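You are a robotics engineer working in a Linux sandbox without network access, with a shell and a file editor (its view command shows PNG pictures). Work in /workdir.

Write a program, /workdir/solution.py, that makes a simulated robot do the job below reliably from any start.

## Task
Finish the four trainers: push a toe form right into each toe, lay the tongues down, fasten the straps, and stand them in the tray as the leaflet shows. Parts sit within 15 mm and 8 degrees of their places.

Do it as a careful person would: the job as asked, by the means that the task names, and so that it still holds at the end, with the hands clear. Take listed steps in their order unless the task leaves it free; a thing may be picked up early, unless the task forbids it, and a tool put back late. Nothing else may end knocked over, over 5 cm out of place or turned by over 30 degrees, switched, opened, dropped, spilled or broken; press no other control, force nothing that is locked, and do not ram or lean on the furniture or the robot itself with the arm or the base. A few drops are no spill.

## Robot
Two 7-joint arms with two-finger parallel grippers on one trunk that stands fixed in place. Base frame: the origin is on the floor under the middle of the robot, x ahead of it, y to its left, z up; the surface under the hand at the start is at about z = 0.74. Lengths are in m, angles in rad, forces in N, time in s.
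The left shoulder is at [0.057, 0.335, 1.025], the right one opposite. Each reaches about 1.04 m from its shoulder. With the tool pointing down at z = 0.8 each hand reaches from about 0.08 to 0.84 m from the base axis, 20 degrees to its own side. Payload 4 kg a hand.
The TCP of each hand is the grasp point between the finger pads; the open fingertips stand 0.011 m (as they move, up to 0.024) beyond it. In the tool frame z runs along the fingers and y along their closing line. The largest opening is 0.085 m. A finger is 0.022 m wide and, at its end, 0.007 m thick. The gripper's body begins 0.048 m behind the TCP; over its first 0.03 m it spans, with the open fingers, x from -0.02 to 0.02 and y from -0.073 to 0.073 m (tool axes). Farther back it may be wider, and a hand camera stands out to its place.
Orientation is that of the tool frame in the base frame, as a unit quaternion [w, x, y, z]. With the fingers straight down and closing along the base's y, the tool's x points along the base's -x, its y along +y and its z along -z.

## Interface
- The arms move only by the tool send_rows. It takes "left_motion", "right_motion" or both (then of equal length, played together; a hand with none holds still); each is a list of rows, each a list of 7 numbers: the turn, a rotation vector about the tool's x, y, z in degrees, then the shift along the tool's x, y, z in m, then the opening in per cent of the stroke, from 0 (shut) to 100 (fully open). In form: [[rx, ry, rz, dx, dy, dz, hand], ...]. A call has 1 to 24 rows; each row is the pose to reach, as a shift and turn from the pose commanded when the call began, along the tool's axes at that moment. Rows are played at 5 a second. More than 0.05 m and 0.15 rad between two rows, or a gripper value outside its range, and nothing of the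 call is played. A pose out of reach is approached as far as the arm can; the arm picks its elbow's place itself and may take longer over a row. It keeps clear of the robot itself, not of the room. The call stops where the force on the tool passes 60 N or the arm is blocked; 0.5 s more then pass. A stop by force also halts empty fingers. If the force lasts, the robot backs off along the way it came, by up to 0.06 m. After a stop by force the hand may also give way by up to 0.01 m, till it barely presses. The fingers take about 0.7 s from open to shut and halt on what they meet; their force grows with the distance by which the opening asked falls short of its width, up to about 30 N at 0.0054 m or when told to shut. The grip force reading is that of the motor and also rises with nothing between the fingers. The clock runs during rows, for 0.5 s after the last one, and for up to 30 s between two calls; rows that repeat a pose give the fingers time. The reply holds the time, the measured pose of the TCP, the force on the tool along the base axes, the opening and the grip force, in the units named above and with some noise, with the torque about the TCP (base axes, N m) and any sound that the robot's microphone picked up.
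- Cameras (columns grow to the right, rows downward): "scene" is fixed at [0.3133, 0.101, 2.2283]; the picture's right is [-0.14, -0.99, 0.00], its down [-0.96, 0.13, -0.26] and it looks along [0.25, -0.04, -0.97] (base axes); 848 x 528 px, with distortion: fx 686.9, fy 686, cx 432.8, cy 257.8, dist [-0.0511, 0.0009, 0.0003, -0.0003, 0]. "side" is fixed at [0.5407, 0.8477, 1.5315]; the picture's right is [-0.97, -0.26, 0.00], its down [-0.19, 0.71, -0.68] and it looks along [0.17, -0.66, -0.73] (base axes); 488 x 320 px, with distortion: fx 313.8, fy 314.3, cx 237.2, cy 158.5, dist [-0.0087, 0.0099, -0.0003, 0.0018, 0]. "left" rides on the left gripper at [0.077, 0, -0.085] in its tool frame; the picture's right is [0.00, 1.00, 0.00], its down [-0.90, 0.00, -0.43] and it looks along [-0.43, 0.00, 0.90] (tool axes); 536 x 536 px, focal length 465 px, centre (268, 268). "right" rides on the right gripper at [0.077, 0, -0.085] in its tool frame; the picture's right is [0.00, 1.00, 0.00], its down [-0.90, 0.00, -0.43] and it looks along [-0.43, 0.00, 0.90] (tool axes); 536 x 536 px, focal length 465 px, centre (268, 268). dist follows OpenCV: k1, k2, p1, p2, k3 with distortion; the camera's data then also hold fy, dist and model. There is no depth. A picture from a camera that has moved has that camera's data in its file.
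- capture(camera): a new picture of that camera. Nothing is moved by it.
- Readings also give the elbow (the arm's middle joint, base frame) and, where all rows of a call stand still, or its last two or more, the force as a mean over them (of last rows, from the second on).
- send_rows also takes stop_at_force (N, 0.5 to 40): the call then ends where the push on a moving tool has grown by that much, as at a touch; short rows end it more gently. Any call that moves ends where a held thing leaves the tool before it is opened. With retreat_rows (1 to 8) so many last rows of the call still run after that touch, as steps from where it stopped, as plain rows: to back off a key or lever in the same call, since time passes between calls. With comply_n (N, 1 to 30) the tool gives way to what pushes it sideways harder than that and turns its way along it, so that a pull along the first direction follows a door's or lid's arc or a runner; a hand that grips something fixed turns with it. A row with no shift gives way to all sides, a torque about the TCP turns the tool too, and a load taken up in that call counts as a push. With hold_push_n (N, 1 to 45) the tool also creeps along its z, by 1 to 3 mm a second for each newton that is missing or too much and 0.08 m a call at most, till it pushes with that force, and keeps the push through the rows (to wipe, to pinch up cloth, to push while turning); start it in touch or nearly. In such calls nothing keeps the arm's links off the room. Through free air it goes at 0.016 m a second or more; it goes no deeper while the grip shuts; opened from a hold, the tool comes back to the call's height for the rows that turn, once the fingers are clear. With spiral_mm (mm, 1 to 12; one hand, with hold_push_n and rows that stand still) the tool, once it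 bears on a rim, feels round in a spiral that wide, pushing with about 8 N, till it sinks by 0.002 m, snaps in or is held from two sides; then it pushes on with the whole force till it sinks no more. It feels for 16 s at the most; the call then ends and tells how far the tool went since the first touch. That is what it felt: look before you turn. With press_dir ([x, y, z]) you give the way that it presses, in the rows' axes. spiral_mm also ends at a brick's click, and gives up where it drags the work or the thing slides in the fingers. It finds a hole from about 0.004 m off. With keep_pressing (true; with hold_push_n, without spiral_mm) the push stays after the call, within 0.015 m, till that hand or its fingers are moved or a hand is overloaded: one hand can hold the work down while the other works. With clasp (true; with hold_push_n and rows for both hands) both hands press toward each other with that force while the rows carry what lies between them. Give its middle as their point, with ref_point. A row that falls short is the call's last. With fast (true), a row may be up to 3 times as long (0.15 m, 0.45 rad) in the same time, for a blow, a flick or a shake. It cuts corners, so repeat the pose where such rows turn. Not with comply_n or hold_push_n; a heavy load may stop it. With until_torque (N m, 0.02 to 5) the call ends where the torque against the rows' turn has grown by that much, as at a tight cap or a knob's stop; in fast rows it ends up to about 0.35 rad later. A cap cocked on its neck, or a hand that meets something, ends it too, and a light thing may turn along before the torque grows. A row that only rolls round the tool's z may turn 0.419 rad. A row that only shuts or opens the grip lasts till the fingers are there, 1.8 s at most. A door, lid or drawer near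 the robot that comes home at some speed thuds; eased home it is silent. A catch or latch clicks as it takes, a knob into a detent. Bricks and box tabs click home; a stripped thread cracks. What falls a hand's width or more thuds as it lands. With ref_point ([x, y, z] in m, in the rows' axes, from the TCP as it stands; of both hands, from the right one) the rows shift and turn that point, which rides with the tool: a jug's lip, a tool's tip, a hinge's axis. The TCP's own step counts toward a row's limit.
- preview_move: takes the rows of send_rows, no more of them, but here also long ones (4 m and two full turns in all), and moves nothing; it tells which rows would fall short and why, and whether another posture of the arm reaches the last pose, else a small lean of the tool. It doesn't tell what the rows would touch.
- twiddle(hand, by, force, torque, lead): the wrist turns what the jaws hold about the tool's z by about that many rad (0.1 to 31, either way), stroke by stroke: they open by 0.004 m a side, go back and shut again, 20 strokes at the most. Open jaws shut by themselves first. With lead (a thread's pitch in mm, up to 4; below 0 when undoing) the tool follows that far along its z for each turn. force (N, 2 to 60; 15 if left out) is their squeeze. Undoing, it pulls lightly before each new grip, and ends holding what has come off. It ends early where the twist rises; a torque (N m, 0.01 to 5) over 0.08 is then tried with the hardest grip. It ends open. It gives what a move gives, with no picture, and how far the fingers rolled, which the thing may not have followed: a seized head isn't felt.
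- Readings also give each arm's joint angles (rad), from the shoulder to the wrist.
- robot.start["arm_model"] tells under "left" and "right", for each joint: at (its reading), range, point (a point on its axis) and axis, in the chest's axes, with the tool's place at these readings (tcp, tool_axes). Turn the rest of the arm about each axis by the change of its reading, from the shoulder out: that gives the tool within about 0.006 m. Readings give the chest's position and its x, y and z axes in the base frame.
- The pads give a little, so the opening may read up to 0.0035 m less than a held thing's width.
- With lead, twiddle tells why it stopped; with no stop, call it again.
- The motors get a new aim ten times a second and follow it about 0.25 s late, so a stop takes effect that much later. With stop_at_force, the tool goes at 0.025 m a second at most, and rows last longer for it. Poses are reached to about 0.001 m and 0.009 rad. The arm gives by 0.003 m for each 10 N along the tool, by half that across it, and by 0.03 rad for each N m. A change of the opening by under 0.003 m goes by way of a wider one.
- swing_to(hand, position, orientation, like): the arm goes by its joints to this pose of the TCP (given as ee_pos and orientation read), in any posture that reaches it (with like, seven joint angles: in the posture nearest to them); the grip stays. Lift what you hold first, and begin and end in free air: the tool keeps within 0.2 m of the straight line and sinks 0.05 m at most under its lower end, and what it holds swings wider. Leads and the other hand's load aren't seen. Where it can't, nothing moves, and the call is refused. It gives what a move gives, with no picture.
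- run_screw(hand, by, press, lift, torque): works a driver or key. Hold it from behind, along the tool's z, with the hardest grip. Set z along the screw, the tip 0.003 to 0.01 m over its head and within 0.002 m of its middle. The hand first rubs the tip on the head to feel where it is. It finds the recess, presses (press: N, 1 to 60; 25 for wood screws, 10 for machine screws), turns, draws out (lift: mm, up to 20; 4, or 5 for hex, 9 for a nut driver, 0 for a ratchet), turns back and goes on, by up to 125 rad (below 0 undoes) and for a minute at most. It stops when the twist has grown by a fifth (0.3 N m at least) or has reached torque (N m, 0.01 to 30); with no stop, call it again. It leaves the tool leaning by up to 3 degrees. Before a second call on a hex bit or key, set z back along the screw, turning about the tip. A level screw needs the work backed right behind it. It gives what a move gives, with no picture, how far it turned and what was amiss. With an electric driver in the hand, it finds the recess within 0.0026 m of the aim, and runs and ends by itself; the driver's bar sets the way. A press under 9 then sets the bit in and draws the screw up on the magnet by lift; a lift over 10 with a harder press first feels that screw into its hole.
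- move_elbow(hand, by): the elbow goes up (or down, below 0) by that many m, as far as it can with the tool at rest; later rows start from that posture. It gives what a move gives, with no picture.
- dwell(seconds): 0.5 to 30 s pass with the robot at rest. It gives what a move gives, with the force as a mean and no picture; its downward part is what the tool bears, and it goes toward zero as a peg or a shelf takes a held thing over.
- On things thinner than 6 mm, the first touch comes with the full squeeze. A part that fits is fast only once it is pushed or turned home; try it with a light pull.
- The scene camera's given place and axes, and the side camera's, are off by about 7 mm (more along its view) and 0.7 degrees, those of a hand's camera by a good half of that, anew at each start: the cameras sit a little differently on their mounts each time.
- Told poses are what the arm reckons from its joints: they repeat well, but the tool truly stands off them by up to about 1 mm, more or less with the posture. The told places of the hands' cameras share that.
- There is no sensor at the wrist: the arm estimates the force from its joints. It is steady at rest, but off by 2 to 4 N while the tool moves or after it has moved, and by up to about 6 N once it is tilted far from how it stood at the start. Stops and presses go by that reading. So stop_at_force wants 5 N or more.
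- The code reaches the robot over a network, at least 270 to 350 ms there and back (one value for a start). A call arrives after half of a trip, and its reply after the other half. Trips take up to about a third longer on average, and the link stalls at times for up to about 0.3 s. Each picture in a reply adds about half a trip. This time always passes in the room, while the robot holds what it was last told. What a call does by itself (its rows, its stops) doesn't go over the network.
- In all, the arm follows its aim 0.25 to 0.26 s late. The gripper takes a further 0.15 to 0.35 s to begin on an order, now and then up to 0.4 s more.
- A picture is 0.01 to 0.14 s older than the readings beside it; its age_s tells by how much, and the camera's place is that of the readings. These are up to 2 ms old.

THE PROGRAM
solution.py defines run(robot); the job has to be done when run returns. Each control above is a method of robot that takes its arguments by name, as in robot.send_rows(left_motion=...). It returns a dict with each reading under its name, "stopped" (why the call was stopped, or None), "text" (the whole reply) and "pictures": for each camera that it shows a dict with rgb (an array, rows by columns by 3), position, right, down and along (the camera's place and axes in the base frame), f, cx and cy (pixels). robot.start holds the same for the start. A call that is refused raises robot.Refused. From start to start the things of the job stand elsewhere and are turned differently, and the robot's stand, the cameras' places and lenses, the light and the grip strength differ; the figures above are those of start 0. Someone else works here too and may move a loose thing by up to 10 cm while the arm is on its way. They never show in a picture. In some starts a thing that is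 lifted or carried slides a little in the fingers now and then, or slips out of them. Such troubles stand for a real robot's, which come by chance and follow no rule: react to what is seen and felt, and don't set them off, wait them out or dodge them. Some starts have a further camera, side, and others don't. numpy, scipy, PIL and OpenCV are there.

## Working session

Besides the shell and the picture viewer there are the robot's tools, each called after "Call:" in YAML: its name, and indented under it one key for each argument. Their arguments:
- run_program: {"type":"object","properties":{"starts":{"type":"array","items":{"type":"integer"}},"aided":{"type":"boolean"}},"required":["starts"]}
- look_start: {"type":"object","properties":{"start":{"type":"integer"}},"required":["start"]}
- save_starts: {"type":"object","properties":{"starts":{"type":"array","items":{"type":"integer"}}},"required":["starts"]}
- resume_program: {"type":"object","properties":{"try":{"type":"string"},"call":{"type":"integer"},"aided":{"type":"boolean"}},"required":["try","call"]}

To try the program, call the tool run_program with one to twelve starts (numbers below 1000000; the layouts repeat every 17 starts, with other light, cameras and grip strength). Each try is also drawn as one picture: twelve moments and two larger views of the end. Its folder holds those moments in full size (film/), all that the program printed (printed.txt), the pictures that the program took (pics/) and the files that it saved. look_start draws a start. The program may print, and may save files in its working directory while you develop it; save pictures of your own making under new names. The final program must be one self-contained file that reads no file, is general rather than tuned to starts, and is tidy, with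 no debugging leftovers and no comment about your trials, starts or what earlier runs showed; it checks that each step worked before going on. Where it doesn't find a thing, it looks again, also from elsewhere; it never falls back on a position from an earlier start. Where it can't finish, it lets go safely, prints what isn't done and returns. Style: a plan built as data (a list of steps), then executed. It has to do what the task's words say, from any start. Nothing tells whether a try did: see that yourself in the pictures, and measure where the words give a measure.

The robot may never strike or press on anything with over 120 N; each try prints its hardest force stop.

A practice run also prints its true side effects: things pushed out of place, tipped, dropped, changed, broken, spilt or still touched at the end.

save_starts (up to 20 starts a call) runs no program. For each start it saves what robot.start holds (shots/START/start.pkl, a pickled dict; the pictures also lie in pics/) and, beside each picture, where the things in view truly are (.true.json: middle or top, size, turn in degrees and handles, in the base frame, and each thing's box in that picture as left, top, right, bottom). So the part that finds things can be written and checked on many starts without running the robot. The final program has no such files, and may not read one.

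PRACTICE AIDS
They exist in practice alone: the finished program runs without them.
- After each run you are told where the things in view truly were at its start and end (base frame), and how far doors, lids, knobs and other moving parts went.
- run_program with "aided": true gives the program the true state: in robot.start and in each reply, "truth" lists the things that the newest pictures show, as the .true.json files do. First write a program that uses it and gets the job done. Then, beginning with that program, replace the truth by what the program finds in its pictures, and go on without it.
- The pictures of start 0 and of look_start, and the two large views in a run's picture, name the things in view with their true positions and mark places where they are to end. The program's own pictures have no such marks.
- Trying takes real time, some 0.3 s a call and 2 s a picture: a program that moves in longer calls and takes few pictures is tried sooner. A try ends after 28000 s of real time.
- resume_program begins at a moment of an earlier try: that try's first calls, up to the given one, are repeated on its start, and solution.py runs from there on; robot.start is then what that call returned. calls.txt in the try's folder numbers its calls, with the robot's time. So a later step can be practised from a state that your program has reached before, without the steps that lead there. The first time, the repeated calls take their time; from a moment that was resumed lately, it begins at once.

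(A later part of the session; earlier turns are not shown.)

```bash
cd /workdir && cat src/6_*.py src/7_*.py src/9_*.py
```

```text
# --------------------------------------------------------------------- families of motions

@dataclass
class Grip:
    cost: float
    tool: np.ndarray  # in the thing's frame
    opening: float
    width: float
    squeeze: float  # by how much less than that width the fingers are asked for
    leeway: float = 0.011


def fingertips(place, rotation, gap=0.0):
    """The tool pose that has its fingertips at a place given in millimetres."""
    return pose(mm(*place) - finger_reach(gap) * rotation[:, 2], rotation)


def waist_grip(cost, x, pitch, roll=0, spin=0):
    """A form's sides are parallel only round its middle; the pads' lowest corners go to x."""
    rotation = aim(0, pitch, roll, spin)
    corner = 11 * rotation[:, 0] * -np.sign(round(rotation[2, 0], 3))
    lower = 0.00045 * abs(roll)
    tool = fingertips((x, 0, 1000 * (WAIST_HEIGHT - lower)) - corner, rotation, WAIST)
    return Grip(cost, tool, 0.064, WAIST + lower / 2, 0.003 + lower / 2)


def rim_grip(cost, pitch, spin=0):
    """An upturned form is held by its rim, where that is widest."""
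    lean = math.sin(math.radians(pitch))
    tool = fingertips((5 + 2 * lean, 0, 16 + 18 * lean ** 2), aim(0, pitch, 0, spin), RIM)
    return Grip(cost, tool, 0.076, RIM, 0.004)


# Only a form that is held from behind can be led nose first into a shoe, or be turned over.
LEAD_GRIPS = [waist_grip((50 - pitch) / 30, 5, pitch) for pitch in (50, 45, 40)]
FLIP_GRIPS = [rim_grip((60 - pitch) / 3, pitch) for pitch in (60, 55)]
RIM_GRIPS = [rim_grip((pitch / 45) ** 2, pitch, spin) for pitch in range(-60, 61, 10) for spin in (0, 180)]
WAIST_GRIPS = [waist_grip((roll / 6) ** 2 + (pitch / 45) ** 2 + abs(x - 4) / 10, x, pitch, roll, spin)
               for x in (4, -2, 10) for pitch in range(-60, 61, 10) for spin in (0, 180)
               for roll in (0, 4, -4, 8, -8)]
SHOE_GRIPS = [Grip(((pitch - 5) / 20) ** 2, fingertips((-32, 0, 53), aim(0, pitch, 0, spin), 0.085),
                   0.085, 0.073, 0.073, 0.003)
              for pitch in range(-35, 36, 5) for spin in (0, 180)]
COLLAR_GRIPS = [Grip(2 + (pitch / 25) ** 2,
                     fingertips((-52, 25 * side, 64), aim(10 * side, pitch, 0, spin), 0.008),
                     0.028, 0.008, 0.008, 0.006)
                for side in (1, -1) for pitch in range(-30, 41, 10) for spin in (0, 180)]


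def carry_grips(form):
    return RIM_GRIPS if form.upturned else WAIST_GRIPS


def motion(cost, hand, legs, purpose=None):
    """A candidate motion; it costs more the farther the camera is turned round to the robot."""
    tool = legs[0].goals[-1]
    twist = wrapped(heading(tool) - hand.arm.bearing(tool[:3, 3]))
    return Motion(cost + (twist / 150) ** 2, hand, legs, purpose)


def looks(hand, spot, height, table, yaws=None):
    """Camera poses that show a spot from that height over the table, steeply if possible."""
    for slant, yaw in itertools.product((8, 16, 24, 32, 40), yaws or (0, hand.arm.bearing(spot))):
        rotation = aim(yaw, 25.5 + slant)
        back = turn("z", yaw)[:, 0] * (TABLE_Z + height - spot[2]) * math.tan(math.radians(slant))
        x, y = spot[:2] - back[:2]
        camera = (x, np.clip(y, table.right + 0.1, table.left - 0.1), TABLE_Z + height)
        tool = pose(camera - rotation @ CAMERA_MOUNT[:3, 3], rotation)
        yield Motion(slant / 10 + abs(yaw) / 60, hand, [Leg([tool], FULL_GAP)])


def label_looks(hand, tray, distance):
    spot = carry(tray.pose, (-TRAY_HALF[0], 0, 0.01))
    for slant, yaw in itertools.product((35, 28), (0, 20, -20, 35, -35)):
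        rotation = aim(heading(tray.pose) + yaw, slant + 14)
        camera = spot - aim(heading(tray.pose) + yaw, slant)[:, 2] * (distance + 0.1)
        tool = pose(camera - rotation @ CAMERA_MOUNT[:3, 3], rotation)
        yield Motion((35 - slant) / 10 + abs(yaw) / 40, hand, [Leg([tool], FULL_GAP)])


def picks(hand, form, grips):
    for grip in grips:
        tool = form.pose @ grip.tool
        if hand.arm.reaches(tool):
            yield motion(grip.cost, hand, [Leg([over(hand, tool, 0.05)], grip.opening, form),
                                           Leg([tool], grip.opening, form),
                                           Leg([over(hand, tool, 0.025)], grip.width)], grip)


def set_downs(hand, grip, form):
    """Let a form go in the pose that it is given with."""
    tool, load = form.pose @ grip.tool, replace(form, pose=inverse(grip.tool))
    if hand.arm.reaches(tool):
        yield motion(0, hand, [Leg([over(hand, tool, 0.025)], grip.width, load=load),
                               Leg([over(hand, tool, 0.012), tool], grip.width),
                               Leg([tool, over(hand, tool, 0.05)], grip.opening)], grip)


def slides(start):
    """How a form can be pushed about: (spot and direction of the push, the poses it passes)."""
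    rim = [(-57, 0, 0), (51, 0, 180)] + [
        (x, side * y, -side * way) for side in (1, -1) for x, y, way in
        ((-44, 18, 78), (-28, 22, 85), (0, 26, 90), (24, 24, 98), (34, 21, 108))]
    for (x, y, way), count in itertools.product(rim, (3, 5, 7, 9)):
        push = turn("z", way)[:, 0]
        swing = (x * push[1] - y * push[0]) / FORM_SPREAD ** 2
        advance = 10 / (1 + (FORM_SPREAD * swing) ** 2)
        stride = level(*mm(*push[:2]) * advance, math.degrees(swing * advance))
        yield level(*mm(x, y), way), list(itertools.accumulate([start] + [stride] * count, np.matmul))


def run_up(tool, way, points):
    """How far the shut fingers can go that way before they meet one of the points."""
    boxes = hand_boxes(0)[:4]
    boxes[:, 2] = -boxes[:, 3]
    local = np.repeat(carry(inverse(tool), points), 2, axis=1)
    crossings = (local[:, None] - boxes) / np.repeat(way @ tool[:3, :3] + 1e-9, 2)
    enter, leave = np.sort(crossings.reshape(-1, 3, 2)).T
    return enter.max(0)[enter.max(0) < leave.min(0)].min(initial=math.inf)


def nudges(hand, form, spot, trail):
    """Shut fingers push or draw a form by a spot, so that it passes through the trail of poses."""
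    bearing = hand.arm.bearing(trail[0][:3, 3])
    tips = (4, 18) if spot[0, 3] < -0.02 else (4,)
    for pitch, yaw, tip in itertools.product((14, 20, 26, 32, 38, 45, 54), (0, 25, -25), tips):
        rotation = aim(bearing + yaw, pitch)
        place = mm(0, 0, tip + 11 * math.sin(math.radians(pitch)))

        def at(frame, standoff=0.0):
            tool, way = fingertips(1000 * carry(frame @ spot, place), rotation), (frame @ spot)[:3, 0]
            return shifted(tool, *way * (min(run_up(tool, way, carry(frame, form.surface)), 0) - standoff))

        if hand.arm.reaches(begin := at(trail[0], 0.008)) and hand.arm.reaches(at(trail[-1])):
            end = at(trail[-1], 0.008)
            yield motion((pitch / 40) ** 4 + abs(yaw) / 80 + tip / 20 + 120 * max(spot[0, 3], 0), hand,
                         [Leg([over(hand, begin, 0.05)], 0), Leg([begin], 0),
                          Leg([at(frame) for frame in trail[1::2]], 0),
                          Leg([end, over(hand, end, 0.05)], 0)], trail[-1])


def fork_leg(shoe, gap, *points, y=0):
    return Leg([shoe.pose @ fingertips((x, y, z), aim(pitch=pitch), FORK) for x, z, pitch in points],
               gap, shoe)


def fork_legs(shoe):
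    """Round the tail of a form that is lodged between the collars, down with it, and away."""
    return [fork_leg(shoe, WAIST + 0.013, (-47.5, 116, 4)),
            fork_leg(shoe, FORK, (-41, 102, 4), (-39, 89, 8), (-36, 85, 12)),
            fork_leg(shoe, FORK + 0.010, (-50, 125, 8))]


def form_easings(hand, shoe):
    """The same from high up, for a form that is perched on the collars."""
    _, down, away = fork_legs(shoe)
    above = fork_leg(shoe, FORK, (-56, 152, 4)).goals
    yield motion(0, hand, [fork_leg(shoe, 0.07, (-60, 165, 4)), replace(down, goals=above + down.goals),
                           away])


def form_tippings(hand, shoe):
    """Pinch the tail of a form that stands bolt upright in a shoe and tip it back."""
    yield motion(0, hand, [fork_leg(shoe, 0.046, (2, 160, 0), (2, 122, 0)),
                           fork_leg(shoe, 0.022, (-20, 119, 0), (-45, 108, 0)),
                           fork_leg(shoe, 0.050, (-52, 135, 0))])


def form_steerings(hand, shoe):
    """The fingers open round the tail of a form that lies askew and bring it to the middle."""
    x, side = -11 - max(shoe.seat.shortfall, 0), math.copysign(1, shoe.seat.skew)
    yield motion(0, hand, [fork_leg(shoe, 0.008, (x - 24, 125, 6), (x - 20, 56, 6)),
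                           fork_leg(shoe, 0.034, (x - 16, 56, 6), (x, 56, 6), y=2 * side),
                           fork_leg(shoe, 0.017, (x, 56, 6), y=-3 * side),
                           fork_leg(shoe, 0.021, (x - 20, 56, 6), y=-side),
                           fork_leg(shoe, 0.008, (x - 24, 125, 6))])


def extractions(hand, shoe, x):
    """Pinch the tail of a form that lies on its side in a shoe, and draw it out."""
    def at(back, up):
        return shoe.pose @ fingertips((x - back, 0, 91 + up), aim(pitch=20), 0.03)

    form = shoe.pose @ pose(mm(x + 20, 0, 65), turn("y", 47)) @ ON_SIDE
    grip = Grip(0, inverse(form) @ at(0, 0), 0.075, 0.03, 0.026, 0.03)
    yield motion(0, hand, [Leg([at(10, 50)], grip.opening, shoe), Leg([at(0, 0)], grip.opening, shoe),
                           Leg([at(18, 30), at(25, 90)], grip.width, shoe)], grip)


def insertions(hand, shoe, grip=LEAD_GRIPS[0]):
    """Lodge a form nose first between the collars, then ease it through."""
    def rim_at(*points):
        return [shoe.pose @ pose(mm(x, 0, z), turn("y", dip)) @ pose(mm(7, 0, -2.5)) @ grip.tool
                for x, z, dip in points]

    yield motion(0, hand, [Leg(rim_at((-50, 165, 58)), WAIST, shoe, Form(inverse(grip.tool))),
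                           Leg(rim_at((-48, 128, 58)), WAIST, shoe),
                           Leg(rim_at((-30, 95, 58), (-30.5, 92.5, 52), (-34, 92.5, 46)), WAIST, shoe),
                           *fork_legs(shoe)], grip)


def strokes(hand, shoe, after, cost, lead, stroke, leave, gaps=(0, 0)):
    """Fingers come in, feel their way on a shoe and go on briskly; points are (x, y, z, rotation)."""
    def leg(points, gap, work):
        return Leg([shoe.pose @ fingertips(point[:3], point[3], gaps[0]) for point in points],
                   gap, work)

    return motion(cost, hand, [leg(lead, gaps[0], shoe), leg(stroke, gaps[0], after),
                               leg(leave, gaps[1], after)])


def heel_strokes(hand, shoe):
    """One finger of the open hand slips down between heel and form and edges the form on."""
    for spin, pitch in itertools.product((90, -90), (0, 6)):
        def pad_at(*points):
            return [(x - 500 * FULL_GAP, 0, z - 500 * FULL_GAP * math.radians(pitch),
                     aim(0, pitch, 0, spin)) for x, z in points]

        yield strokes(hand, shoe, shoe, pitch / 3, pad_at((-83, 122)),
                      pad_at((-83, 77), (-94, 74), (-94, 63), (-84, 60), (-70, 52), (-44, 52)),
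                      pad_at((-50, 55), (-50, 125)), (FULL_GAP, FULL_GAP))


def form_pushes(hand, shoe, seat=Seat(50)):
    """Shut fingers meet a form's tail high up, steer it to the middle and push it on."""
    meeting, aside = -22 - min(seat.shortfall, 52), np.clip(seat.skew, -7, 7)
    behind = np.clip(meeting - 6, -79, -45)
    if seat.lie != "flat":
        behind, feel, push = -48, [(-48, 0, 52)], (-45, 0, 50)
    elif seat.shortfall > 38:
        feel, push = [(behind, 0, 84), (behind + 12, aside / 2, 79)], (-38, aside / 2, 58)
    else:
        feel, push = [(behind, 0, 52), (meeting, aside, 50)], (-8, 0, 50)
    leave = [push] * 3 + [(push[0] - 14, 0, push[2] + 2), (push[0] - 20, 0, 125)]
    for pitch in (0, 6, -6, 12):
        yield strokes(hand, shoe, shoe, abs(pitch) / 6,
                      *([(*point, aim(pitch=pitch)) for point in points]
                        for points in ([(behind, 0, 135)], feel, leave)))


def form_presses(hand, shoe, seat=Seat(20)):
    """The fingers open between heel and form, and so press it home with a firmer push."""
    middle = np.clip(-22 - seat.shortfall, -66, -41)
    for spin, pitch in itertools.product((90, -90), (0, 6)):
        lean, behind = aim(0, pitch, 0, spin), min(middle, -55)
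        yield strokes(hand, shoe, shoe, pitch / 3, [(behind, 0, 122, lean)],
                      [(behind, 0, 55, lean), (middle, 0, 55, lean)], [(middle, 0, 125, lean)],
                      (0, 0.052))


def tongue_strokes(hand, shoe):
    for pitch, roll in itertools.product((10, 0, 20, 30), (0, 12, -12)):
        lean = aim(0, pitch, roll)
        path = [(62, 128), (35, 128), (15, 124), (0, 118), (-10, 112), (-14, 106), (-14, 100)]
        yield strokes(hand, shoe, replace(shoe, tongue_down=True),
                      abs(pitch - 10) / 10 + abs(roll) / 8, [(62, 0, 165, lean)],
                      [(x, 0, z, lean) for x, z in path], [(-8, 0, 150, lean)])


def strap_strokes(hand, shoe):
    for pitch, roll in itertools.product((5, -5, 15, 25), (0, 12, 24, 34, -12)):
        def at(y, z, share):
            return 5, shoe.side * y, z, aim(0, pitch, shoe.side * roll * share)

        lean = max(roll, 0)
        path = [(100 - lean / 4, 157 + lean / 3, 1), (75 - lean / 4, 148 + lean / 4, 0.8),
                (55, 135, 0.5), (40, 122, 0.2), (28, 112, 0), (20, 105, 0), (18, 100, 0), (18, 87, 0)]
        yield strokes(hand, shoe, replace(shoe, strapped=True),
                      abs(pitch - 5) / 10 + (roll / 20) ** 2, [at(path[0][0], 195, 1)],
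                      [at(*point) for point in path], [at(18, 140, 0)])


def shoe_moves(hand, shoe, goal, grips, heights):
    """Grip a shoe, take it at one of the heights to a goal, turning either way, and let go."""
    shortest = wrapped(heading(goal) - heading(shoe.pose))
    swings = [shortest] + ([shortest - math.copysign(360, shortest)] if abs(shortest) > 100 else [])
    for grip, height, swing in itertools.product(grips, heights, swings):
        begin, end = shoe.pose @ grip.tool, goal @ grip.tool
        if not (hand.arm.reaches(begin) and hand.arm.reaches(end)):
            continue
        shares = np.linspace(0, 1, 2 + int(abs(swing) / 20))
        way = [hand.arm.drawn_in(level(*(shoe.pose + share * (goal - shoe.pose))[:2, 3],
                                       heading(shoe.pose) + share * swing, TABLE_Z + height)
                                 @ grip.tool) for share in shares]
        clear = min(height, 0.035)
        load = replace(shoe, pose=inverse(grip.tool))
        yield motion(grip.cost + 10 * height + abs(swing) / 360, hand,
                     [Leg([over(hand, begin, 0.06)], grip.opening, shoe),
                      Leg([begin], grip.opening, shoe),
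                      Leg([shifted(begin, z=clear), way[0]], grip.width),
                      Leg(way[1:], grip.width, load=load),
                      Leg([shifted(end, z=clear), end], grip.width),
                      Leg([end, over(hand, end, 0.06)], grip.opening, replace(shoe, pose=goal))],
                     (grip, goal))


# ------------------------------------------------------------------- what is on the table

# The leaflet's order of the bays, from the left as seen from the heel side.
BAY_ORDER = [("blue", -1), ("blue", 1), ("green", -1), ("green", 1)]
LEAST_LIKENESS = {Shoe: 0.57, Form: 0.70, Tray: 0.72}


class Bench:
    """Where the things are believed to be. Forms that are in a shoe or a hand are not listed."""

    def __init__(self):
        self.table = self.tray = self.leaflet = None
        self.shoes, self.forms = [], []
        self.missing = set()  # things that were not where they were last seen
        self.fruitless = []  # motions that did not do their work in the present step

    def things(self, *but):
        return [thing for thing in (*self.shoes, *self.forms, self.tray, self.leaflet)
                if thing and thing not in but and thing not in self.missing]

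    def loose(self, *but):
        return self.things(self.tray, self.leaflet, *but)

    def planner(self, *but):
        return Planner(self.table, self.things(*but), self.fruitless)

    def mask(self, picture, thing, held=()):
        """The pixels that can tell about a thing; the floor is as dark as a form."""
        mask = picture.besides([*self.loose(thing), *held])
        return mask & self.table.mask(picture) if isinstance(thing, Form) else mask

    def discover(self, pictures):
        """Add what these pictures show and is not known yet. True once everything is found."""
        self.table = find_table(pictures)
        for picture in pictures:
            known = {(shoe.colour, shoe.side) for shoe in self.shoes}
            for shoe in find_shoes(picture, [Shoe(None, *kind) for kind in BAY_ORDER], self.shoes):
                if (shoe.colour, shoe.side) not in known:
                    known.add((shoe.colour, shoe.side))
                    self.shoes.append(shoe)
        self.tray = self.tray or find_tray(pictures, self.shoes)
        for picture in pictures:
            self.forms += find_forms(picture, self.tray, self.mask(picture, Form(None)))
        if self.tray:
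            self.leaflet = find_leaflet(pictures, self.table, self.things(self.leaflet))
        return len(self.shoes) == len(BAY_ORDER) <= len(self.forms) and bool(self.tray)

    def track(self, picture, subject):
        """Return the things that a picture shows; its subject and what has moved get new poses."""
        seen = []
        for thing in (*self.loose(), self.tray):
            mask, is_tray = self.mask(picture, thing), thing is self.tray
            if picture.in_view(thing, mask | is_tray) < (0.88 if is_tray else 0.6):
                continue
            fitted = fit(thing, [(picture, mask)], 0.032 if is_tray else 0.004)[1]
            in_doubt = (thing is subject and isinstance(thing, Form)
                        and (thing.upturned or lies_upturned(fitted, picture)))
            if in_doubt or likeness(fitted, picture, mask) < LEAST_LIKENESS[type(thing)]:
                self.missing.add(thing)
                continue
            distance, angle = apart(fitted.pose, thing.pose)
            if thing is subject or distance > 0.007 or angle > 5:
                thing.pose = fitted.pose
            self.missing.discard(thing)
            seen.append(thing)
        return seen + self.rediscover(picture)

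    def lacks_forms(self):
        return len(set(self.forms) - self.missing) < sum(not shoe.seat for shoe in self.shoes)

    def write_off(self, thing):
        """Stop looking for a thing; a form that is nowhere to be seen may be in any of the shoes."""
        self.missing.discard(thing)
        if thing in self.forms:
            self.forms.remove(thing)
            for shoe in self.shoes if self.lacks_forms() else ():
                shoe.seat = shoe.seat or Seat()

    def rediscover(self, picture):
        """Return the missing things that a picture shows; forms that nobody expected are noted too."""
        def claim(thing, found):
            nearest = min(found, key=lambda new: np.dot(apart(new.pose, thing.pose), (1, 0.0003)))
            found.remove(nearest)
            vars(thing).update(vars(nearest))
            self.missing.discard(thing)

        sought = set(self.missing)
        for shoe in self.shoes:
            if shoe in sought and (found := find_shoes(picture, [shoe], self.loose())):
                claim(shoe, found)
        if self.tray in sought and (tray := find_tray([picture], self.loose())):
            claim(self.tray, [tray, Tray(tray.pose @ level(0, 0, 180))])
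        found = find_forms(picture, self.tray, self.mask(picture, Form(None)))
        while found and (lost := self.missing.intersection(self.forms)):
            claim(min(lost, key=lambda form: min(apart(form.pose, new.pose) for new in found)), found)
        self.forms += [] if self.missing else found
        return list(sought - self.missing)


# ---------------------------------------------------------------------------------- the plan

@dataclass
class Step:
    words: str
    shoe: Shoe
    act: object
    is_done: object


def make_plan(worker):
    """The task's steps in its order, each for all the shoes, and a last look at every shoe."""
    shoes = sorted(worker.bench.shoes, key=lambda shoe: -apart(shoe.pose, worker.bench.tray.pose)[0])

    def stretch(shoe):
        hand = min(worker.hands, key=lambda hand: math.dist(hand.arm.shoulder, shoe.pose[:3, 3]))
        return math.dist(hand.arm.shoulder, worker.bay_of(shoe)[:3, 3])

    stages = [("toe form in the {}", shoes, worker.fill, lambda shoe: shoe.filled),
              ("tongue of the {} down", shoes, worker.lay_tongue, lambda shoe: shoe.tongue_down),
              ("strap of the {} fastened", shoes, worker.fasten_strap, lambda shoe: shoe.strapped),
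              ("{} in its bay", sorted(shoes, key=stretch, reverse=True), worker.put_in_tray,
               worker.stands_in_bay)]
    work = [Step(words.format(shoe), shoe, act, is_done)
            for words, order, act, is_done in stages for shoe in order]
    last_checks = [step for shoe in shoes for step in work[len(shoes):] if step.shoe is shoe]
    return work + last_checks


def carry_out(worker, step, rounds=12):
    """Look, act and look again till the step is seen to be done."""
    worker.bench.fruitless.clear()
    for left in range(rounds, -1, -1):
        try:
            worker.inspect(step.shoe)
            if step.is_done(step.shoe):
                return True
            if left:
                step.act(step.shoe)
        except Setback as setback:
            print(f"{step.words}: {setback}")
            worker.recover()
            if isinstance(setback, DeadEnd):
                break
    return False


def run(robot):
    worker = Worker(robot)
    try:
        worker.survey()
        given_up = set()
        for step in make_plan(worker):
            if step.shoe not in given_up and not carry_out(worker, step):
                given_up.add(step.shoe)
                print(f"not done: {step.words}, and what comes after it for that trainer")
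    except Setback as setback:
        print(f"not done: the whole job, since {setback}")
    for hand in worker.hands:
        with suppress(Setback):
            worker.retire(hand)
```

```bash
cd /workdir && sed -n 1,290p src/8_*.py
```

```text
# ---------------------------------------------------------------------------------- the work

def require(chosen, what):
    if not chosen:
        raise Setback(f"found no way to {what}")
    return chosen


class Worker:
    def __init__(self, robot):
        self.hands = [Hand(robot, side) for side in HANDS]
        self.tries, self.seats = Counter(), {}
        self.bench = Bench()
        self.bench.table = Table(0.0, *(hand.arm.shoulder[1] * 1.4 for hand in self.hands[::-1]))

    # Getting about

    def rise(self, hand):
        goal = self.bench.planner().raised(hand, hand.asked_pose, Leg([], hand.gap))
        rise = goal[2, 3] - hand.pose[2, 3]
        if rise > 0.01:
            hand.must_move([over(hand, hand.asked_pose, rise), goal], 0.02)

    def travel(self, hand, goal, posture):
        planner = self.bench.planner()
        self.rise(hand)
        if planner.swing_is_clear(hand, posture) and hand.swing(goal, posture):
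            return
        resting = planner.posture_for(hand, hand.rest, [])[1]
        if not (planner.swing_is_clear(hand, resting) and hand.swing(hand.rest, resting)):
            hand.must_move([pose(hand.rest[:3, 3], aim(heading(hand.asked_pose)))])
            hand.swing(hand.rest, resting)
        if not (planner.swing_is_clear(hand, posture) and hand.swing(goal, posture)):
            hand.must_move([goal])

    def retire(self, hand):
        if math.dist(hand.pose[:3, 3], hand.rest[:3, 3]) > 0.02:
            self.travel(hand, hand.rest, self.bench.planner().posture_for(hand, hand.rest, [])[1])

    def begin(self, chosen, what):
        """Take the hand to the start of a motion, with the other hand out of its way."""
        hand = require(chosen, what).hand
        for other in self.hands:
            if other is not hand:
                self.retire(other)
        self.rise(hand)
        hand.set_gap(chosen.legs[0].gap)
        self.travel(hand, chosen.entry, chosen.posture)
        return hand, [leg.goals for leg in chosen.legs]

    def best(self, family, thing, *details, hands=None):
        return self.bench.planner(thing).best(
            option for hand in hands or self.hands for option in family(hand, thing, *details))

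    # Looking

    def face(self, spot, height, hands=None, yaws=None):
        options = [replace(option, cost=option.cost + 2 * abs(spot[1] - hand.pose[1, 3]))
                   for hand in hands or self.hands
                   for option in looks(hand, np.asarray(spot), height, self.bench.table, yaws)]
        return self.begin(self.bench.planner().best(options), "look there")[0]

    def survey_views(self, thorough):
        """(hand, spot, yaws); views that are turned against each other tie down a camera's mount."""
        for hand in self.hands:
            y = hand.arm.shoulder[1]
            views = [(0.76, 0.1, None), (0.78, y + 0.1, None), (0.72, y, None),
                     (0.70, 1.3 * y + 0.06, [math.copysign(60, y)]),
                     (0.72, 0.5 * y + 0.04, [math.copysign(30, -y)])]
            if thorough:
                views = [(0.95, y - 0.1, None), (0.95, y + 0.25, None), (0.65, y + 0.3, None),
                         (0.62, y - 0.1, None)]
            yield from ((hand, (*spot, TABLE_Z), yaws) for *spot, yaws in views)

    def survey(self):
        """Calibrate the hand cameras and find the table and everything on it."""
        shots = []
        for thorough in (False, True):
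            for hand, spot, yaws in self.survey_views(thorough):
                with suppress(Setback):
                    shots.append((hand, self.face(spot, 0.55, [hand], yaws).capture()))
            for hand in self.hands:
                hand.mount = calibrate_mount([shot for by, shot in shots if by is hand])
            if self.bench.discover([Picture(shot, by.mount, FULL_GAP) for by, shot in shots]):
                break
        if not self.bench.tray:
            raise Setback("the tray was not found")
        self.read_label()

    def read_label(self):
        """Turn the tray's frame round if the wall that faces the robot bears no label."""
        tray = self.bench.tray
        for distance in (0.30, 0.25, 0.35):
            hand = self.begin(self.bench.planner().best(
                option for hand in self.hands for option in label_looks(hand, tray, distance)),
                "read the tray's label")[0]
            contrast = label_contrast(hand.picture(), tray)
            if contrast and not 1.12 < contrast < 1.35:
                break
        if not contrast:
            raise Setback("the tray's wall could not be seen")
        if contrast < 1.22:
            tray.pose = tray.pose @ level(0, 0, 180)

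    def show(self, thing, spot, height):
        """A picture of a spot, with the poses brought up to date; None if the thing is not in it."""
        picture = self.face(spot, height).picture()
        return picture if thing in self.bench.track(picture, thing) else None

    def search(self, thing):
        """Look for a thing round where it was, then over the whole table."""
        spots = {spot for thorough in (False, True)
                 for _, spot, yaws in self.survey_views(thorough) if not yaws}
        for spot in [thing.pose[:3, 3], *sorted(spots, key=partial(math.dist, thing.pose[:3, 3]))]:
            with suppress(Setback):
                if self.show(thing, spot, 0.55):
                    return True
            if isinstance(thing, Form) and not self.bench.lacks_forms():
                break
        self.bench.write_off(thing)
        return False

    def look_at(self, thing):
        """A picture from right over a thing, with all poses brought up to date."""
        x, z, height = {Form: (0, 20, 0.34), Shoe: (-30, 55, 0.39), Tray: (0, 15, 0.55)}[type(thing)]
        for _ in range(3):
            for lost in list(self.bench.missing):
                if lost in self.bench.missing and not self.search(lost) and lost is thing:
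                    raise Setback(f"the {thing} is nowhere to be seen")
            before = thing.pose
            picture = self.show(thing, carry(before, mm(x, 0, z)), height)
            if not picture:
                self.bench.missing.add(thing)
            elif apart(before, thing.pose)[0] < 0.03:
                return picture
        raise Setback(f"lost sight of the {thing}")

    def inspect(self, shoe):
        """See how far the work on a shoe has come; a laid tongue hides the form."""
        picture = self.look_at(shoe)
        shoe.tongue_down, shoe.strapped = closures(picture, shoe)
        if shoe.seat and not shoe.tongue_down:
            shoe.seat = form_seat(picture, shoe)

    def glance(self, hand, thing):
        """Make sure from close by that a thing is still where the hand is heading for it."""
        picture = hand.picture()
        mask = self.bench.mask(picture, thing, hand.held())
        if picture.in_view(thing, mask) > 0.15:
            best = fit(thing, [(picture, mask)], 0.004, 0.001)[0]
            if picture.score(thing, mask) <= max(0.72 * best, 0):
                raise Setback(f"the {thing} is not where it was")

    # Holding things

    def let_go(self, hand):
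        """Open the fingers; returns the thing, now believed to stand right below."""
        (thing,), hand.load = hand.held(), None
        hand.set_gap(max(hand.gap + 0.01, hand.grip.opening))
        floor = TRAY_FLOOR if self.bench.tray.holds(thing.pose[:3, 3]) else 0
        resting = level(*thing.pose[:2, 3], heading(thing.pose), TABLE_Z + floor)
        if isinstance(thing, Form):
            self.bench.forms.append(thing)
        else:
            thing = next(shoe for shoe in self.bench.shoes if str(shoe) == str(thing))
        thing.pose = resting
        return thing

    def put_back(self, hand):
        """Take the held thing back the way it came and stand it where it was."""
        start, *way = hand.trail
        hand.move([tool for tool in way[::-1] if math.dist(tool[:3, 3], start[:3, 3]) > 0.02])
        hand.move([start], 0.005, touch=6)

    def recover(self):
        """After a setback: put down gently what the hands still hold and bring them up."""
        for hand in self.hands:
            if hand.load:
                hand.move([hand.asked_pose] * 3)
                if hand.feels_something():
                    self.put_back(hand)
                self.bench.missing.add(self.let_go(hand))
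            with suppress(Setback):
                self.rise(hand)

    # Toe forms

    def carry_form(self, form, chosen, out_of=None):
        """Pick a form up and take it to where it is wanted; returns the legs that are left."""
        hand, (hover, down, lift, way, arrive, *_) = self.begin(chosen, "pick up a toe form")
        hand.must_move(hover)
        self.glance(hand, out_of or form)
        deeper = shifted(down[-1], z=-0.002 * min(len(self.bench.fruitless), 3))
        self.bench.fruitless.append(chosen)
        if not hand.move([deeper], 0.005, touch=8) and hand.pose[2, 3] > down[-1][2, 3] + 0.004:
            raise Setback("the fingers came down on something")
        hand.take(form, chosen.purpose[0])
        if not out_of:
            self.bench.forms.remove(form)
        hand.feel_hold()
        hand.must_move(subdivided(hand.asked_pose, lift, 0.013) + way + arrive, 0.041)
        hand.feel_hold()
        self.bench.fruitless.clear()
        return chosen.legs[5:]

    def move_form(self, form, chosen, out_of=None):
        hand, (lower, away, leave) = chosen.hand, self.carry_form(form, chosen, out_of)
        hand.must_move(lower.goals[:1])
        hand.move(lower.goals[1:], 0.005, touch=6)
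        self.let_go(hand)
        hand.must_move(away.goals[1:], 0.012)
        hand.must_move(leave.goals)

    def insert_form(self, form, shoe, chosen):
        hand, shoe.seat = chosen.hand, Seat()
        near, lodge, *fork = self.carry_form(form, chosen)
        self.glance(hand, shoe)
        hand.must_move(near.goals, 0.015)
        if not hand.move(lodge.goals, 0.005, touch=8) and hand.pose[2, 3] > lodge.goals[0][2, 3] + 0.008:
            raise Setback(f"the form did not go into the {shoe}")
        hand.load = None
        self.work_fork(hand, fork)

    def plan_delivery(self, planner, form, ways_in):
        """The motion that takes a form from where it lies to one of the ways into a shoe."""
        return cheapest(planner.linked(pick, way_in) for way_in in ways_in
                        if (pick := planner.best(picks(way_in.hand, form, [way_in.purpose]))))

    def tray_spots(self, planner, form, way_in):
        """(rough cost, whether it can go on from there, form at a free place in the tray)."""
        def stretch(thing):
            return max(math.dist(way_in.hand.arm.shoulder, thing.pose[:3, 3]), 0.68)

        spots = []
        for bay, x, yaw in itertools.product(range(4), (-0.055, 0, 0.055), range(0, 360, 15)):
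            there = replace(form, pose=self.bench.tray.bay(bay) @ level(x, 0, yaw))
            if planner.room_for(there.cloud()) < 0.006:
                continue
            cost = np.dot(apart(form.pose, there.pose), (8, 0.01)) - 8 * x + 3 * abs(bay - 1.5)
            if pick := planner.best(picks(way_in.hand, there, [way_in.purpose])):
                onward = pick.cost + np.dot(apart(pick.entry, way_in.entry), (8, 0.02))
                spots.append((cost + onward, True, there))
            elif stretch(there) < stretch(form) - 0.02:
                spots.append((cost + 18 * stretch(there), False, there))
        return sorted(spots, key=lambda spot: spot[0])

    def plan_staging(self, planner, form, ways_in):
        """The motion that sets a form down in the tray, turned for a grip from behind."""
        def with_spots(pick):
            for cost, final, there in spots:
                if down := planner.best(set_downs(pick.hand, pick.purpose, there)):
                    yield pick, replace(down, cost=down.cost + pick.purpose.cost + cost), final and there

        grips = list(itertools.islice(planner.ranked(
            option for hand in self.hands for option in picks(hand, form, carry_grips(form))), 12))
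        spots = self.tray_spots(planner, form, ways_in[0]) if grips else []
        pairs = sorted((pair for pick in grips for pair in itertools.islice(with_spots(pick), 4)),
                       key=lambda pair: pair[0].cost + pair[1].cost)
        moves = (planner.linked(pick, down) for pick, down, there in pairs
                 if not there or self.plan_delivery(planner, there, ways_in[:1]))
        return cheapest(itertools.islice(filter(None, moves), 8))

    def plan_nudge(self, planner, form):
        """The first of the fewest and surest pushes that leave a form where it can be gripped."""
        hand = min(self.hands, key=lambda hand: math.dist(hand.arm.shoulder, form.pose[:3, 3]))
        wrists = np.array([carry(grip.tool, (0, 0, -hand.arm.wrist)) for grip in carry_grips(form)])
        queue, reached, numbers = [], {}, itertools.count()

        def branch(start, spent, first):
            for spot, trail in slides(start):
                stretch = np.linalg.norm(carry(trail[-1], wrists) - hand.arm.shoulder, axis=1).min()
                outlook = 3 + 100 * max(0, stretch + 0.05 - hand.arm.reach)
                heapq.heappush(queue, (spent + outlook, next(numbers), first, (spent, spot, trail)))

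        def hindrance(trail):
            """Only a short push may brush the form against its neighbours."""
            swept = np.vstack([carry(frame, form.surface * 0.9) for frame in trail[1:]])
            if not self.bench.table.bears(swept):
                return math.inf
            room = planner.room_for(swept)
            return ramp(room, 0.008, 0.001) if room > 0.001 else 5 if len(trail) <= 4 else math.inf

        branch(form.pose, 0, None)
        while queue and len(reached) < 150:
            *_, first, slide = heapq.heappop(queue)
            if not slide:
                return first
            spent, spot, trail = slide
            cell = (*np.round(trail[-1][:2, 3] / 0.015), round(heading(trail[-1]) / 12))
            if (cell in reached or math.isinf(spent := spent + hindrance(trail))
```

```bash
cd /workdir && sed -n 291,570p src/8_*.py
```

```text
                    or not (push := planner.best(nudges(hand, form, spot, trail)))):
                continue
            spent, reached[cell] = spent + push.cost / 2, first or push
            grips = list(itertools.takewhile(bool, (
                planner.best(picks(hand, replace(form, pose=frame), carry_grips(form))) for frame in trail[:-3:-1])))
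            if grips:
                outlook = sum(grip.cost for grip in grips) / 3 + 4 * (2 - len(grips))
                heapq.heappush(queue, (spent + outlook, next(numbers), reached[cell], None))
            branch(trail[-1], spent + 1, reached[cell])
        firsts = [first for *_, first, slide in sorted(queue) if not slide]
        return next(iter(firsts or reached.values()), None)

    def nudge_form(self, form, chosen):
        hand, (hover, down, push, away, leave) = self.begin(chosen, "get at a toe form")
        hand.must_move(hover)
        self.glance(hand, form)
        hand.must_move(down, 0.005, touch=8)
        if hand.move(push, 0.005, touch=8):
            form.pose = chosen.purpose
            hand.must_move(away, 0.012)
            hand.must_move(leave)

    def free_spots(self, planner, near):
        """Places in the tray with room for a form to settle, the nearest first."""
        tray = self.bench.tray
        away = 180 * round(heading(tray.pose) / 180)
        spots = [tray.bay(bay) @ level(0, 0, away) @ level(x, 0, yaw) for bay in range(4)
                 for x in (0.04, 0) for yaw in (0, 15, -15, 30, -30)]
        return sorted((spot for spot in spots if planner.room_for(Form(spot).cloud()) > 0.006),
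                      key=lambda spot: apart(spot, near)[0] + 2 * apart(spot, tray.pose)[0])

    def plan_flips(self, planner, form):
        """Ways to set an upturned form down on its nose, so that it settles the right way up."""
        flips = planner.ranked(
            replace(option, cost=option.cost + number / 10)
            for number, spot in enumerate(self.free_spots(planner, form.pose))
            for hand in self.hands for grip in FLIP_GRIPS
            for option in set_downs(hand, grip, replace(form, pose=spot @ ON_NOSE @ inverse(UPTURN))))
        return require(list(itertools.islice(flips, 12)), "turn a toe form over")

    def extract_form(self, shoe, x):
        """Take a form that has rolled over out of a shoe and lay it in the tray."""
        pinch, planner = require(self.best(extractions, shoe, x), f"reach into the {shoe}"), self.bench.planner()
        hand, grip = pinch.hand, pinch.purpose
        lying = pose(mm(0, 0, 36), turn("y", 22)) @ ON_SIDE
        downs = planner.ranked(option for spot in self.free_spots(planner, shoe.pose)[:8]
                               for option in set_downs(hand, grip, Form(spot @ lying)))
        chosen = require(next(filter(None, (planner.linked(pinch, down) for down in downs)), None),
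                         f"take a toe form out of the {shoe}")
        self.move_form(Form(None), chosen, shoe)

    def handiest_form(self, ways_in):
        hand = ways_in[0].hand

        def effort(form):
            planner = self.bench.planner(form)
            if self.plan_delivery(planner, form, ways_in):
                return self.tries[form] - 6
            if self.bench.tray.holds(form.pose[:3, 3]):
                return self.tries[form] - 4
            pick = planner.best(picks(hand, form, carry_grips(form)))
            other_side = abs(form.pose[1, 3] - hand.arm.shoulder[1]) > 0.35
            return self.tries[form] / 3 + (pick.cost / 4 if pick else 2) + 5 * other_side

        if self.bench.lacks_forms():
            self.bench.forms.append(stray := Form(self.bench.tray.pose))
            self.bench.missing.add(stray)
            self.search(stray)
        if not self.bench.forms:
            raise DeadEnd("no toe form is left on the table")
        return min(self.bench.forms, key=effort)

    def put_form_in(self, shoe):
        """Lead a form into the shoe; first push or turn it till it can be gripped from behind."""
        def plan_ways_in():
            ways = [self.best(insertions, shoe, grip) for grip in LEAD_GRIPS]
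            return require(list(filter(None, ways)), f"reach into the {shoe}")

        for _ in range(10):
            form = self.handiest_form(plan_ways_in())
            self.tries[form] += 1
            self.look_at(form)
            planner = self.bench.planner(form)
            ways = self.plan_flips(planner, form) if form.upturned else plan_ways_in()
            lies_free = planner.room_for(form.cloud()) > 0.001
            delivery = lies_free and self.plan_delivery(planner, form, ways)
            if delivery and not form.upturned:
                return self.insert_form(form, shoe, delivery)
            if move := delivery or self.plan_staging(planner, form, ways):
                self.move_form(form, move)
            elif not self.clear_space(form):
                self.nudge_form(form, self.plan_nudge(planner, form))
        raise Setback("got no toe form into the hand")

    def work_fork(self, hand, legs):
        for leg in legs:
            hand.set_gap(leg.gap)
            hand.move(leg.goals, *((0.008, None) if leg in legs[-2:] else (0.005, 12)))
        self.rise(hand)

    def ease_form(self, shoe, family):
        chosen = self.best(family, shoe)
        hand = self.begin(chosen, f"reach into the {shoe}")[0]
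        self.glance(hand, shoe)
        self.work_fork(hand, chosen.legs)

    # Work on a shoe

    def stroke(self, shoe, family, force, *details):
        chosen = self.best(family, shoe, *details)
        hand, (lead, stroke, away, _) = self.begin(chosen, f"work on the {shoe}")
        hand.must_move(lead)
        self.glance(hand, shoe)
        hand.move(stroke, 0.005, touch=force)
        if math.dist(hand.pose[:3, 3], stroke[-1][:3, 3]) < 0.015:
            hand.set_gap(chosen.legs[2].gap)
            hand.set_gap(chosen.legs[1].gap)
            hand.must_move(away, 0.02)
        self.rise(hand)
        return chosen

    def fill(self, shoe):
        """Bring the form one stage on, by another means if the last one gained nothing."""
        self.make_room(shoe)
        seat, before = shoe.seat, self.seats.get(shoe)
        stalled = seat and before and seat.lie == before.lie and (
            seat.shortfall >= before.shortfall - 4)
        self.seats[shoe], self.tries[shoe] = seat, self.tries[shoe] + 1 if stalled else 0
        if not seat:
            return self.put_form_in(shoe)
        push = partial(self.stroke, shoe, form_pushes, 12, seat)
        press = partial(self.stroke, shoe, form_presses, 9, seat)
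        edge = partial(self.stroke, shoe, heel_strokes, 9)
        ease, tip, steer = (partial(self.ease_form, shoe, family)
                            for family in (form_easings, form_tippings, form_steerings))
        extracts = [partial(self.extract_form, shoe, x) for x in (-45, -38, -54, -62)]
        if seat.lie != "flat":
            means = {"perched": [ease, ease, extracts[0]], "standing": [tip, ease, tip, push],
                     "rolled": extracts}[seat.lie]
        elif seat.shortfall > 55 or seat.shortfall > 46 and abs(seat.skew) > 9.5:
            means = [edge, edge, push]
        elif seat.shortfall > 46:
            means = [push, edge]
        elif seat.shortfall < 11 and abs(seat.skew) >= 7:
            means = [steer, steer, push]
        else:
            means = [press, push] if 4.5 < seat.shortfall < 15 else [push, press]
        return means[self.tries[shoe] % len(means)]()

    def lay_tongue(self, shoe):
        self.make_room(shoe)
        self.bench.fruitless.append(self.stroke(shoe, tongue_strokes, 7))
        shoe.tongue_down = True

    def fasten_strap(self, shoe):
        self.make_room(shoe)
        self.bench.fruitless.append(self.stroke(shoe, strap_strokes, 9))
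        shoe.strapped = True

    # Moving shoes

    def move_shoe(self, shoe, chosen):
        hand, (hover, down, lift, way, lower, away, leave) = self.begin(chosen, f"move the {shoe}")
        grip = chosen.purpose[0]
        hand.must_move(hover)
        self.glance(hand, shoe)
        hand.must_move(down, 0.005, touch=12)
        hand.take(shoe, grip)
        for goals, step in ((lift, 0.012), (way + lower[:1], 0.03)):
            hand.feel_hold()
            hand.must_move(goals, step)
        hand.feel_hold()
        hand.move([shifted(lower[-1], z=-0.002)], 0.005, touch=7)
        self.let_go(hand)
        hand.must_move(away[1:], 0.012)
        hand.must_move(leave)

    def work_cost(self, planner, shoe):
        """The cost of the work that is left to do on a shoe where it stands."""
        families = [] if shoe.seat else [insertions]
        families += [] if shoe.filled else [heel_strokes, form_pushes, form_presses]
        families += [] if shoe.tongue_down else [tongue_strokes]
        families += [] if shoe.strapped else [
            lambda hand, at: strap_strokes(hand, replace(at, tongue_down=True))]
        families += [lambda hand, at: shoe_moves(hand, replace(at, tongue_down=True, strapped=True),
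                                                 at.pose, SHOE_GRIPS, [0.04])]
        worst = 0
        for family in families:
            chosen = planner.best(option for hand in self.hands for option in family(hand, shoe))
            if not chosen:
                return math.inf
            worst = max(worst, chosen.cost)
        return worst

    def shift_shoe(self, planner, shoe, cost_at, farthest=60):
        """Slide a shoe to the least costly place nearby. False if there is none."""
        def best_move(there, grips, heights):
            return planner.best(option for hand in self.hands
                                for option in shoe_moves(hand, shoe, there.pose, grips, heights))

        yaw = heading(shoe.pose)
        changes = sorted((math.hypot(x, y, straighten * yaw) / 40, x, y, straighten)
                         for x in range(-200, farthest + 1, 20) for y in range(-90, 91, 15)
                         for straighten in (0, 0.5, 1))
        moves = []
        for cost, x, y, straighten in changes:
            there = replace(shoe, pose=level(*(shoe.pose[:2, 3] + mm(x, y)), yaw * (1 - straighten),
                                             TABLE_Z))
            if not self.bench.table.bears(there.cloud()) or planner.room_for(there.cloud()) < 0.006:
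                continue
            cost += cost_at(there)
            if math.isfinite(cost):
                move = best_move(there, SHOE_GRIPS, (0.008, 0.04)) or best_move(there, COLLAR_GRIPS, (0,))
                moves += [replace(move, cost=cost + move.cost)] if move else []
            if len(moves) == 15:
                break
        if moves:
            self.move_shoe(shoe, cheapest(moves))
            self.look_at(shoe)
        return bool(moves)

    def make_room(self, shoe):
        """Shift a shoe if the work cannot be done where it stands."""
        planner = self.bench.planner(shoe)
        if math.isinf(self.work_cost(planner, shoe)):
            require(self.shift_shoe(planner, shoe, partial(self.work_cost, planner)),
                    f"make room round the {shoe}")

    def clear_space(self, form):
        """Shift a shoe that a form has fallen close beside. False if there is none to shift."""
        def hindrance(shoe):
            along, across = np.abs(carry(inverse(shoe.pose), form.pose[:3, 3])[:2])
            return math.inf if along < 0.14 and across < 0.112 else 0

        for shoe in sorted(self.bench.shoes, key=lambda shoe: apart(shoe.pose, form.pose)[0]):
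            if hindrance(shoe):
                self.look_at(shoe)
                if self.shift_shoe(self.bench.planner(shoe, form), shoe, hindrance, 200):
                    return True
        return False

    def bay_of(self, shoe):
        return self.bench.tray.bay(BAY_ORDER.index((shoe.colour, shoe.side)))

    def stands_in_bay(self, shoe):
        distance, angle = apart(shoe.pose, self.bay_of(shoe))
        return distance < 0.008 and angle < 4

    def plan_carry(self, shoe):
        """The move into the shoe's bay, or into another bay from which that one can be reached."""
        planner, goal = self.bench.planner(shoe), self.bay_of(shoe)

        def move(start, end):
            return planner.best(option for hand in self.hands for option in shoe_moves(
                hand, replace(shoe, pose=start), end, SHOE_GRIPS, (0.05, 0.13, 0.19)))

        direct = move(shoe.pose, goal)
        if direct:
            return direct
        stops = [self.bench.tray.bay(bay) @ level(0, 0, yaw) for bay in range(4) for yaw in (0, 180)]
        relays = [(first.cost + second.cost, first) for stop in stops
                  if planner.room_for(replace(shoe, pose=shifted(stop, z=0.03)).cloud()) > 0
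                  and (first := move(shoe.pose, stop)) and (second := move(stop, goal))]
        return min(relays, key=lambda entry: entry[0], default=(0, None))[1]

    def put_in_tray(self, shoe):
        self.look_at(self.bench.tray)
        self.move_shoe(shoe, self.plan_carry(shoe))
```

```bash
cd /workdir && grep -n "def find_forms" -A32 src_v8/3_vision.py; cat dev/t_up.py; cat dev/ed.py dev/env.py dev/build.sh
```

```text
328:def find_forms(picture, tray, mask):
329-    def holes_ahead(frame):
330-        nose = carry(frame, lattice(range(30, 47), range(-14, 15), 10))
331-        return roughness(np.log(picture.sample(picture.bright, nose)[0] + 0.05), 2.5)
332-
333-    found = []
334-    for middle in picture.blobs(picture.classes["dark"], mask, 0.02, 0.0014):
335-        floor = TABLE_Z + (TRAY_FLOOR if tray and tray.holds(middle) else 0)
336-        for _ in range(2):
337-            guesses = [Form(frame) for frame in poses_around(middle, 0, range(0, 360, 20), floor)]
338-            form = best_fit(guesses, [(picture, mask)], keep=3, first=0.016)
339-            frames, upturned = [form.pose, form.pose @ level(0, 0, 180)], lies_upturned(form, picture)
340-            guesses = [Form(min(frames, key=holes_ahead), True)] if upturned else map(Form, frames)
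341-            form = best_fit(guesses, [(picture, mask)])
342-            if picture.in_view(form, mask) < 0.6 or likeness(form, picture, mask) < 0.72:
343-                break
344-            found.append(form)
345-            mask = mask & picture.besides([form])
346-    return found
347-
348-
349-def plain_blobs(views, height, least_area):
350-    return [middle for picture, mask in views for middle in picture.blobs(
351-        picture.classes["grey"] + picture.classes["white"], mask, height, least_area)]
352-
353-
354-def find_tray(pictures, others):
355-    views = [(picture, picture.besides(others)) for picture in pictures]
356-    guesses = [Tray(frame) for middle in plain_blobs(views, TRAY_HEIGHT, 0.02)
357-               for frame in poses_around(middle, 0, range(-90, 90, 15))]
358-    guesses = [guess for guess in guesses if any(p.in_view(guess, p.free) > 0.6 for p in pictures)]
359-    if guesses:
360-        tray = best_fit(guesses, views, keep=3, first=0.032)
import sys; sys.path.insert(0,'/workdir/dev')
from env import *
from multiprocessing import Pool
def one(run):
    out=[]; seen=Counter(); table=layout(int(run.split('start')[1])%17)[4]
    for n,d in caps(run).items():
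        if d['load'] or np.allclose(d['mount'],CAMERA_MOUNT) or 'glance' in d['tag']: continue
        P=None; found=None
        B=Bench(); B.table=table
        B.shoes=[Shoe(**v) for k,v in d['things'] if k=='Shoe']; B.tray=([Tray(**v) for k,v in d['things'] if k=='Tray'] or [None])[0]
        for t in d['truth']:
            if t['name']!='toe form' or t['centre'][2]>0.778 or t['centre'][2]<0.7: continue
            up=t['tilt']>90
            f=Form(level(*t['centre'][:2],t['yaw']+(-90 if up else 90),0.74 if t['centre'][2]<0.763 else 0.745),up)
            if seen[tuple(t['centre'])]>=(4 if up else 1): continue
            P=P or pic_of(d); mask=B.mask(P,f)
            if P.in_view(f,mask)<0.7: continue
            seen[tuple(t['centre'])]+=1
            if found is None:
                t0=time.process_time(); found=find_forms(P,B.tray,mask); t0=time.process_time()-t0
                if t0>3: out.append((False,0,run,n,'SLOW',t0))
                for g in found:
                    if all(math.dist(g.pose[:2,3],u['centre'][:2])>0.03 for u in d['truth'] if u['name']=='toe form'): out.append((False,0,run,n,'FALSE',desc(g),g.upturned))
            g=min(found,key=lambda g:apart(g.pose,f.pose)[0],default=None)
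            if g is None or apart(g.pose,f.pose)[0]>0.03: out.append((False,up,run,n,t['tilt'],'NOT FOUND',round(P.in_view(f,mask),2))); continue
            dd,a=apart(g.pose,f.pose)
            out.append((g.upturned==up and dd<0.006 and a<8,up,run,n,t['tilt'],g.upturned,round(float(likeness(g,P,mask)),2),(1000*carry(inverse(f.pose),g.pose[:3,3])[:2]).round(),round(a),round(P.in_view(f,mask),2)))
    return out
runs=[r.split('/')[-1] for r in sorted(glob.glob('/workdir/runs/03[124]_start*')+glob.glob('/workdir/runs/028_start*'))]
with Pool(2) as p: R=sum(p.map(one,runs),[])
print(len(R))
for r in R:
    if not r[0] or r[1]: print(*r)
def sub(p,a,b,cnt=1):
    p='/workdir/'+p; s=open(p).read(); assert a in s,(p,a); open(p,'w').write(s.replace(a,b,cnt))
def between(p,a,b,new):
    p='/workdir/'+p; s=open(p).read(); i=s.index(a); j=s.index(b,i) if b else len(s); open(p,'w').write(s[:i]+new+s[j:])
G,SH,V,A,PL,M,B,W,PN=['src/%s.py'%n for n in '1_geometry 2_shapes 3_vision 4_arms 5_planner 6_motions 7_bench 8_worker 9_plan'.split()]
"""loads the parts in src/ as one module namespace, for offline tests"""
import glob,sys,pickle,json,time
sys.path.insert(0,'/workdir/dev')
exec(compile(''.join(open(f).read() for f in sorted(glob.glob('/workdir/src/*.py'))),'solution','exec'))
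from mont import mont
np.set_printoptions(precision=3,suppress=True,linewidth=220)
def true_pose(t): return level(t['centre'][0],t['centre'][1],t['yaw']+90,t['foot_top_z'][0])
def overlay(P,rgb,things):
    im=rgb[:,:,::-1].copy()
    for t in things:
        if t is None: continue
        c=P.draw(t); c[c==1]=0
        e=(c!=np.roll(c,1,0))|(c!=np.roll(c,1,1)); im[e]=(0,0,255)
    return im
class FakeRobot:
    class Refused(Exception): pass
    def __init__(s,start): s.start=start
def layout(s):
    T={}
    for f in sorted(glob.glob(f'/workdir/shots/{s}/pics/*.true.json')):
        j=json.load(open(f)); j=j['things'] if isinstance(j,dict) and 'things' in j else j
        for t in j:
            if 'yaw' in t: T[(t['name'],round(t['centre'][0],2),round(t['centre'][1],2))]=t
    T=list(T.values())
    shoes=[Shoe(true_pose(t),t['name'].split()[0],1 if 'right' in t['name'] else -1) for t in T if t['name'].endswith('trainer')]
    forms=[Form(true_pose(t)) for t in T if t['name']=='toe form']
    tray=[Tray(true_pose(t)) for t in T if 'tray' in t['name']][0]
    R=FakeRobot(pickle.load(open(f'/workdir/shots/{s}/start.pkl','rb')))
    return R,shoes,forms,tray,Table(0.486 if tray.pose[0,3]<0.675 else 0.536,-0.482,0.782)
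def caps(run):
    """the captures of a run: dicts with rgb filled in, keyed by call number"""
    fs=sorted(glob.glob(f'/workdir/runs/{run}/cap_*.pkl'),key=lambda f:int(f.split('_')[-1][:-4]))
    ps=sorted((p for p in glob.glob(f'/workdir/runs/{run}/pics/*.png') if '/000_' not in p),key=lambda p:int(p.split('/')[-1].split('_')[0]))
    out={}
    for f,p in zip(fs,ps):
        d=pickle.load(open(f,'rb')); [v.pop(q,0) for k,v in d['things'] for q in ('filled','shortfall','skew','seat')]; d['png']=p; out[int(f.split('_')[-1][:-4])]=d
    assert len(fs)==len(ps),(len(fs),len(ps))
    return out
def rgb_of(d): return cv2.imread(d['png'])[:,:,::-1].copy()
def pic_of(d): return Picture(dict(d['shot'],rgb=rgb_of(d)),d['mount'],d['gap'])
def worker_at(run,n):
    d=caps(run)[n]; s=int(run.split('start')[1])%17
    R,shoes,forms,tray,table=layout(s); W=Worker(R); B=W.bench; B.table=table
    for k,v in d['things']:
        t=globals()[k](**v)
        if k=='Shoe': B.shoes.append(t)
        elif k=='Form': B.forms.append(t)
        elif k=='Tray': B.tray=t
        else: B.leaflet=t
    return W,B,d
def desc(t): return f'{t} ({t.pose[0,3]:.3f},{t.pose[1,3]:.3f},{t.pose[2,3]:.3f},{heading(t.pose):.0f})'
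#!/bin/bash
# build.sh [log] : concatenates src/ into solution.py, with the development logging if asked
cd /workdir; cat src/*.py > solution.py; for x in "$@"; do cat dev/$x.py >> solution.py; done; python3 -c "import ast;ast.parse(open('solution.py').read())" && wc -l solution.py
```

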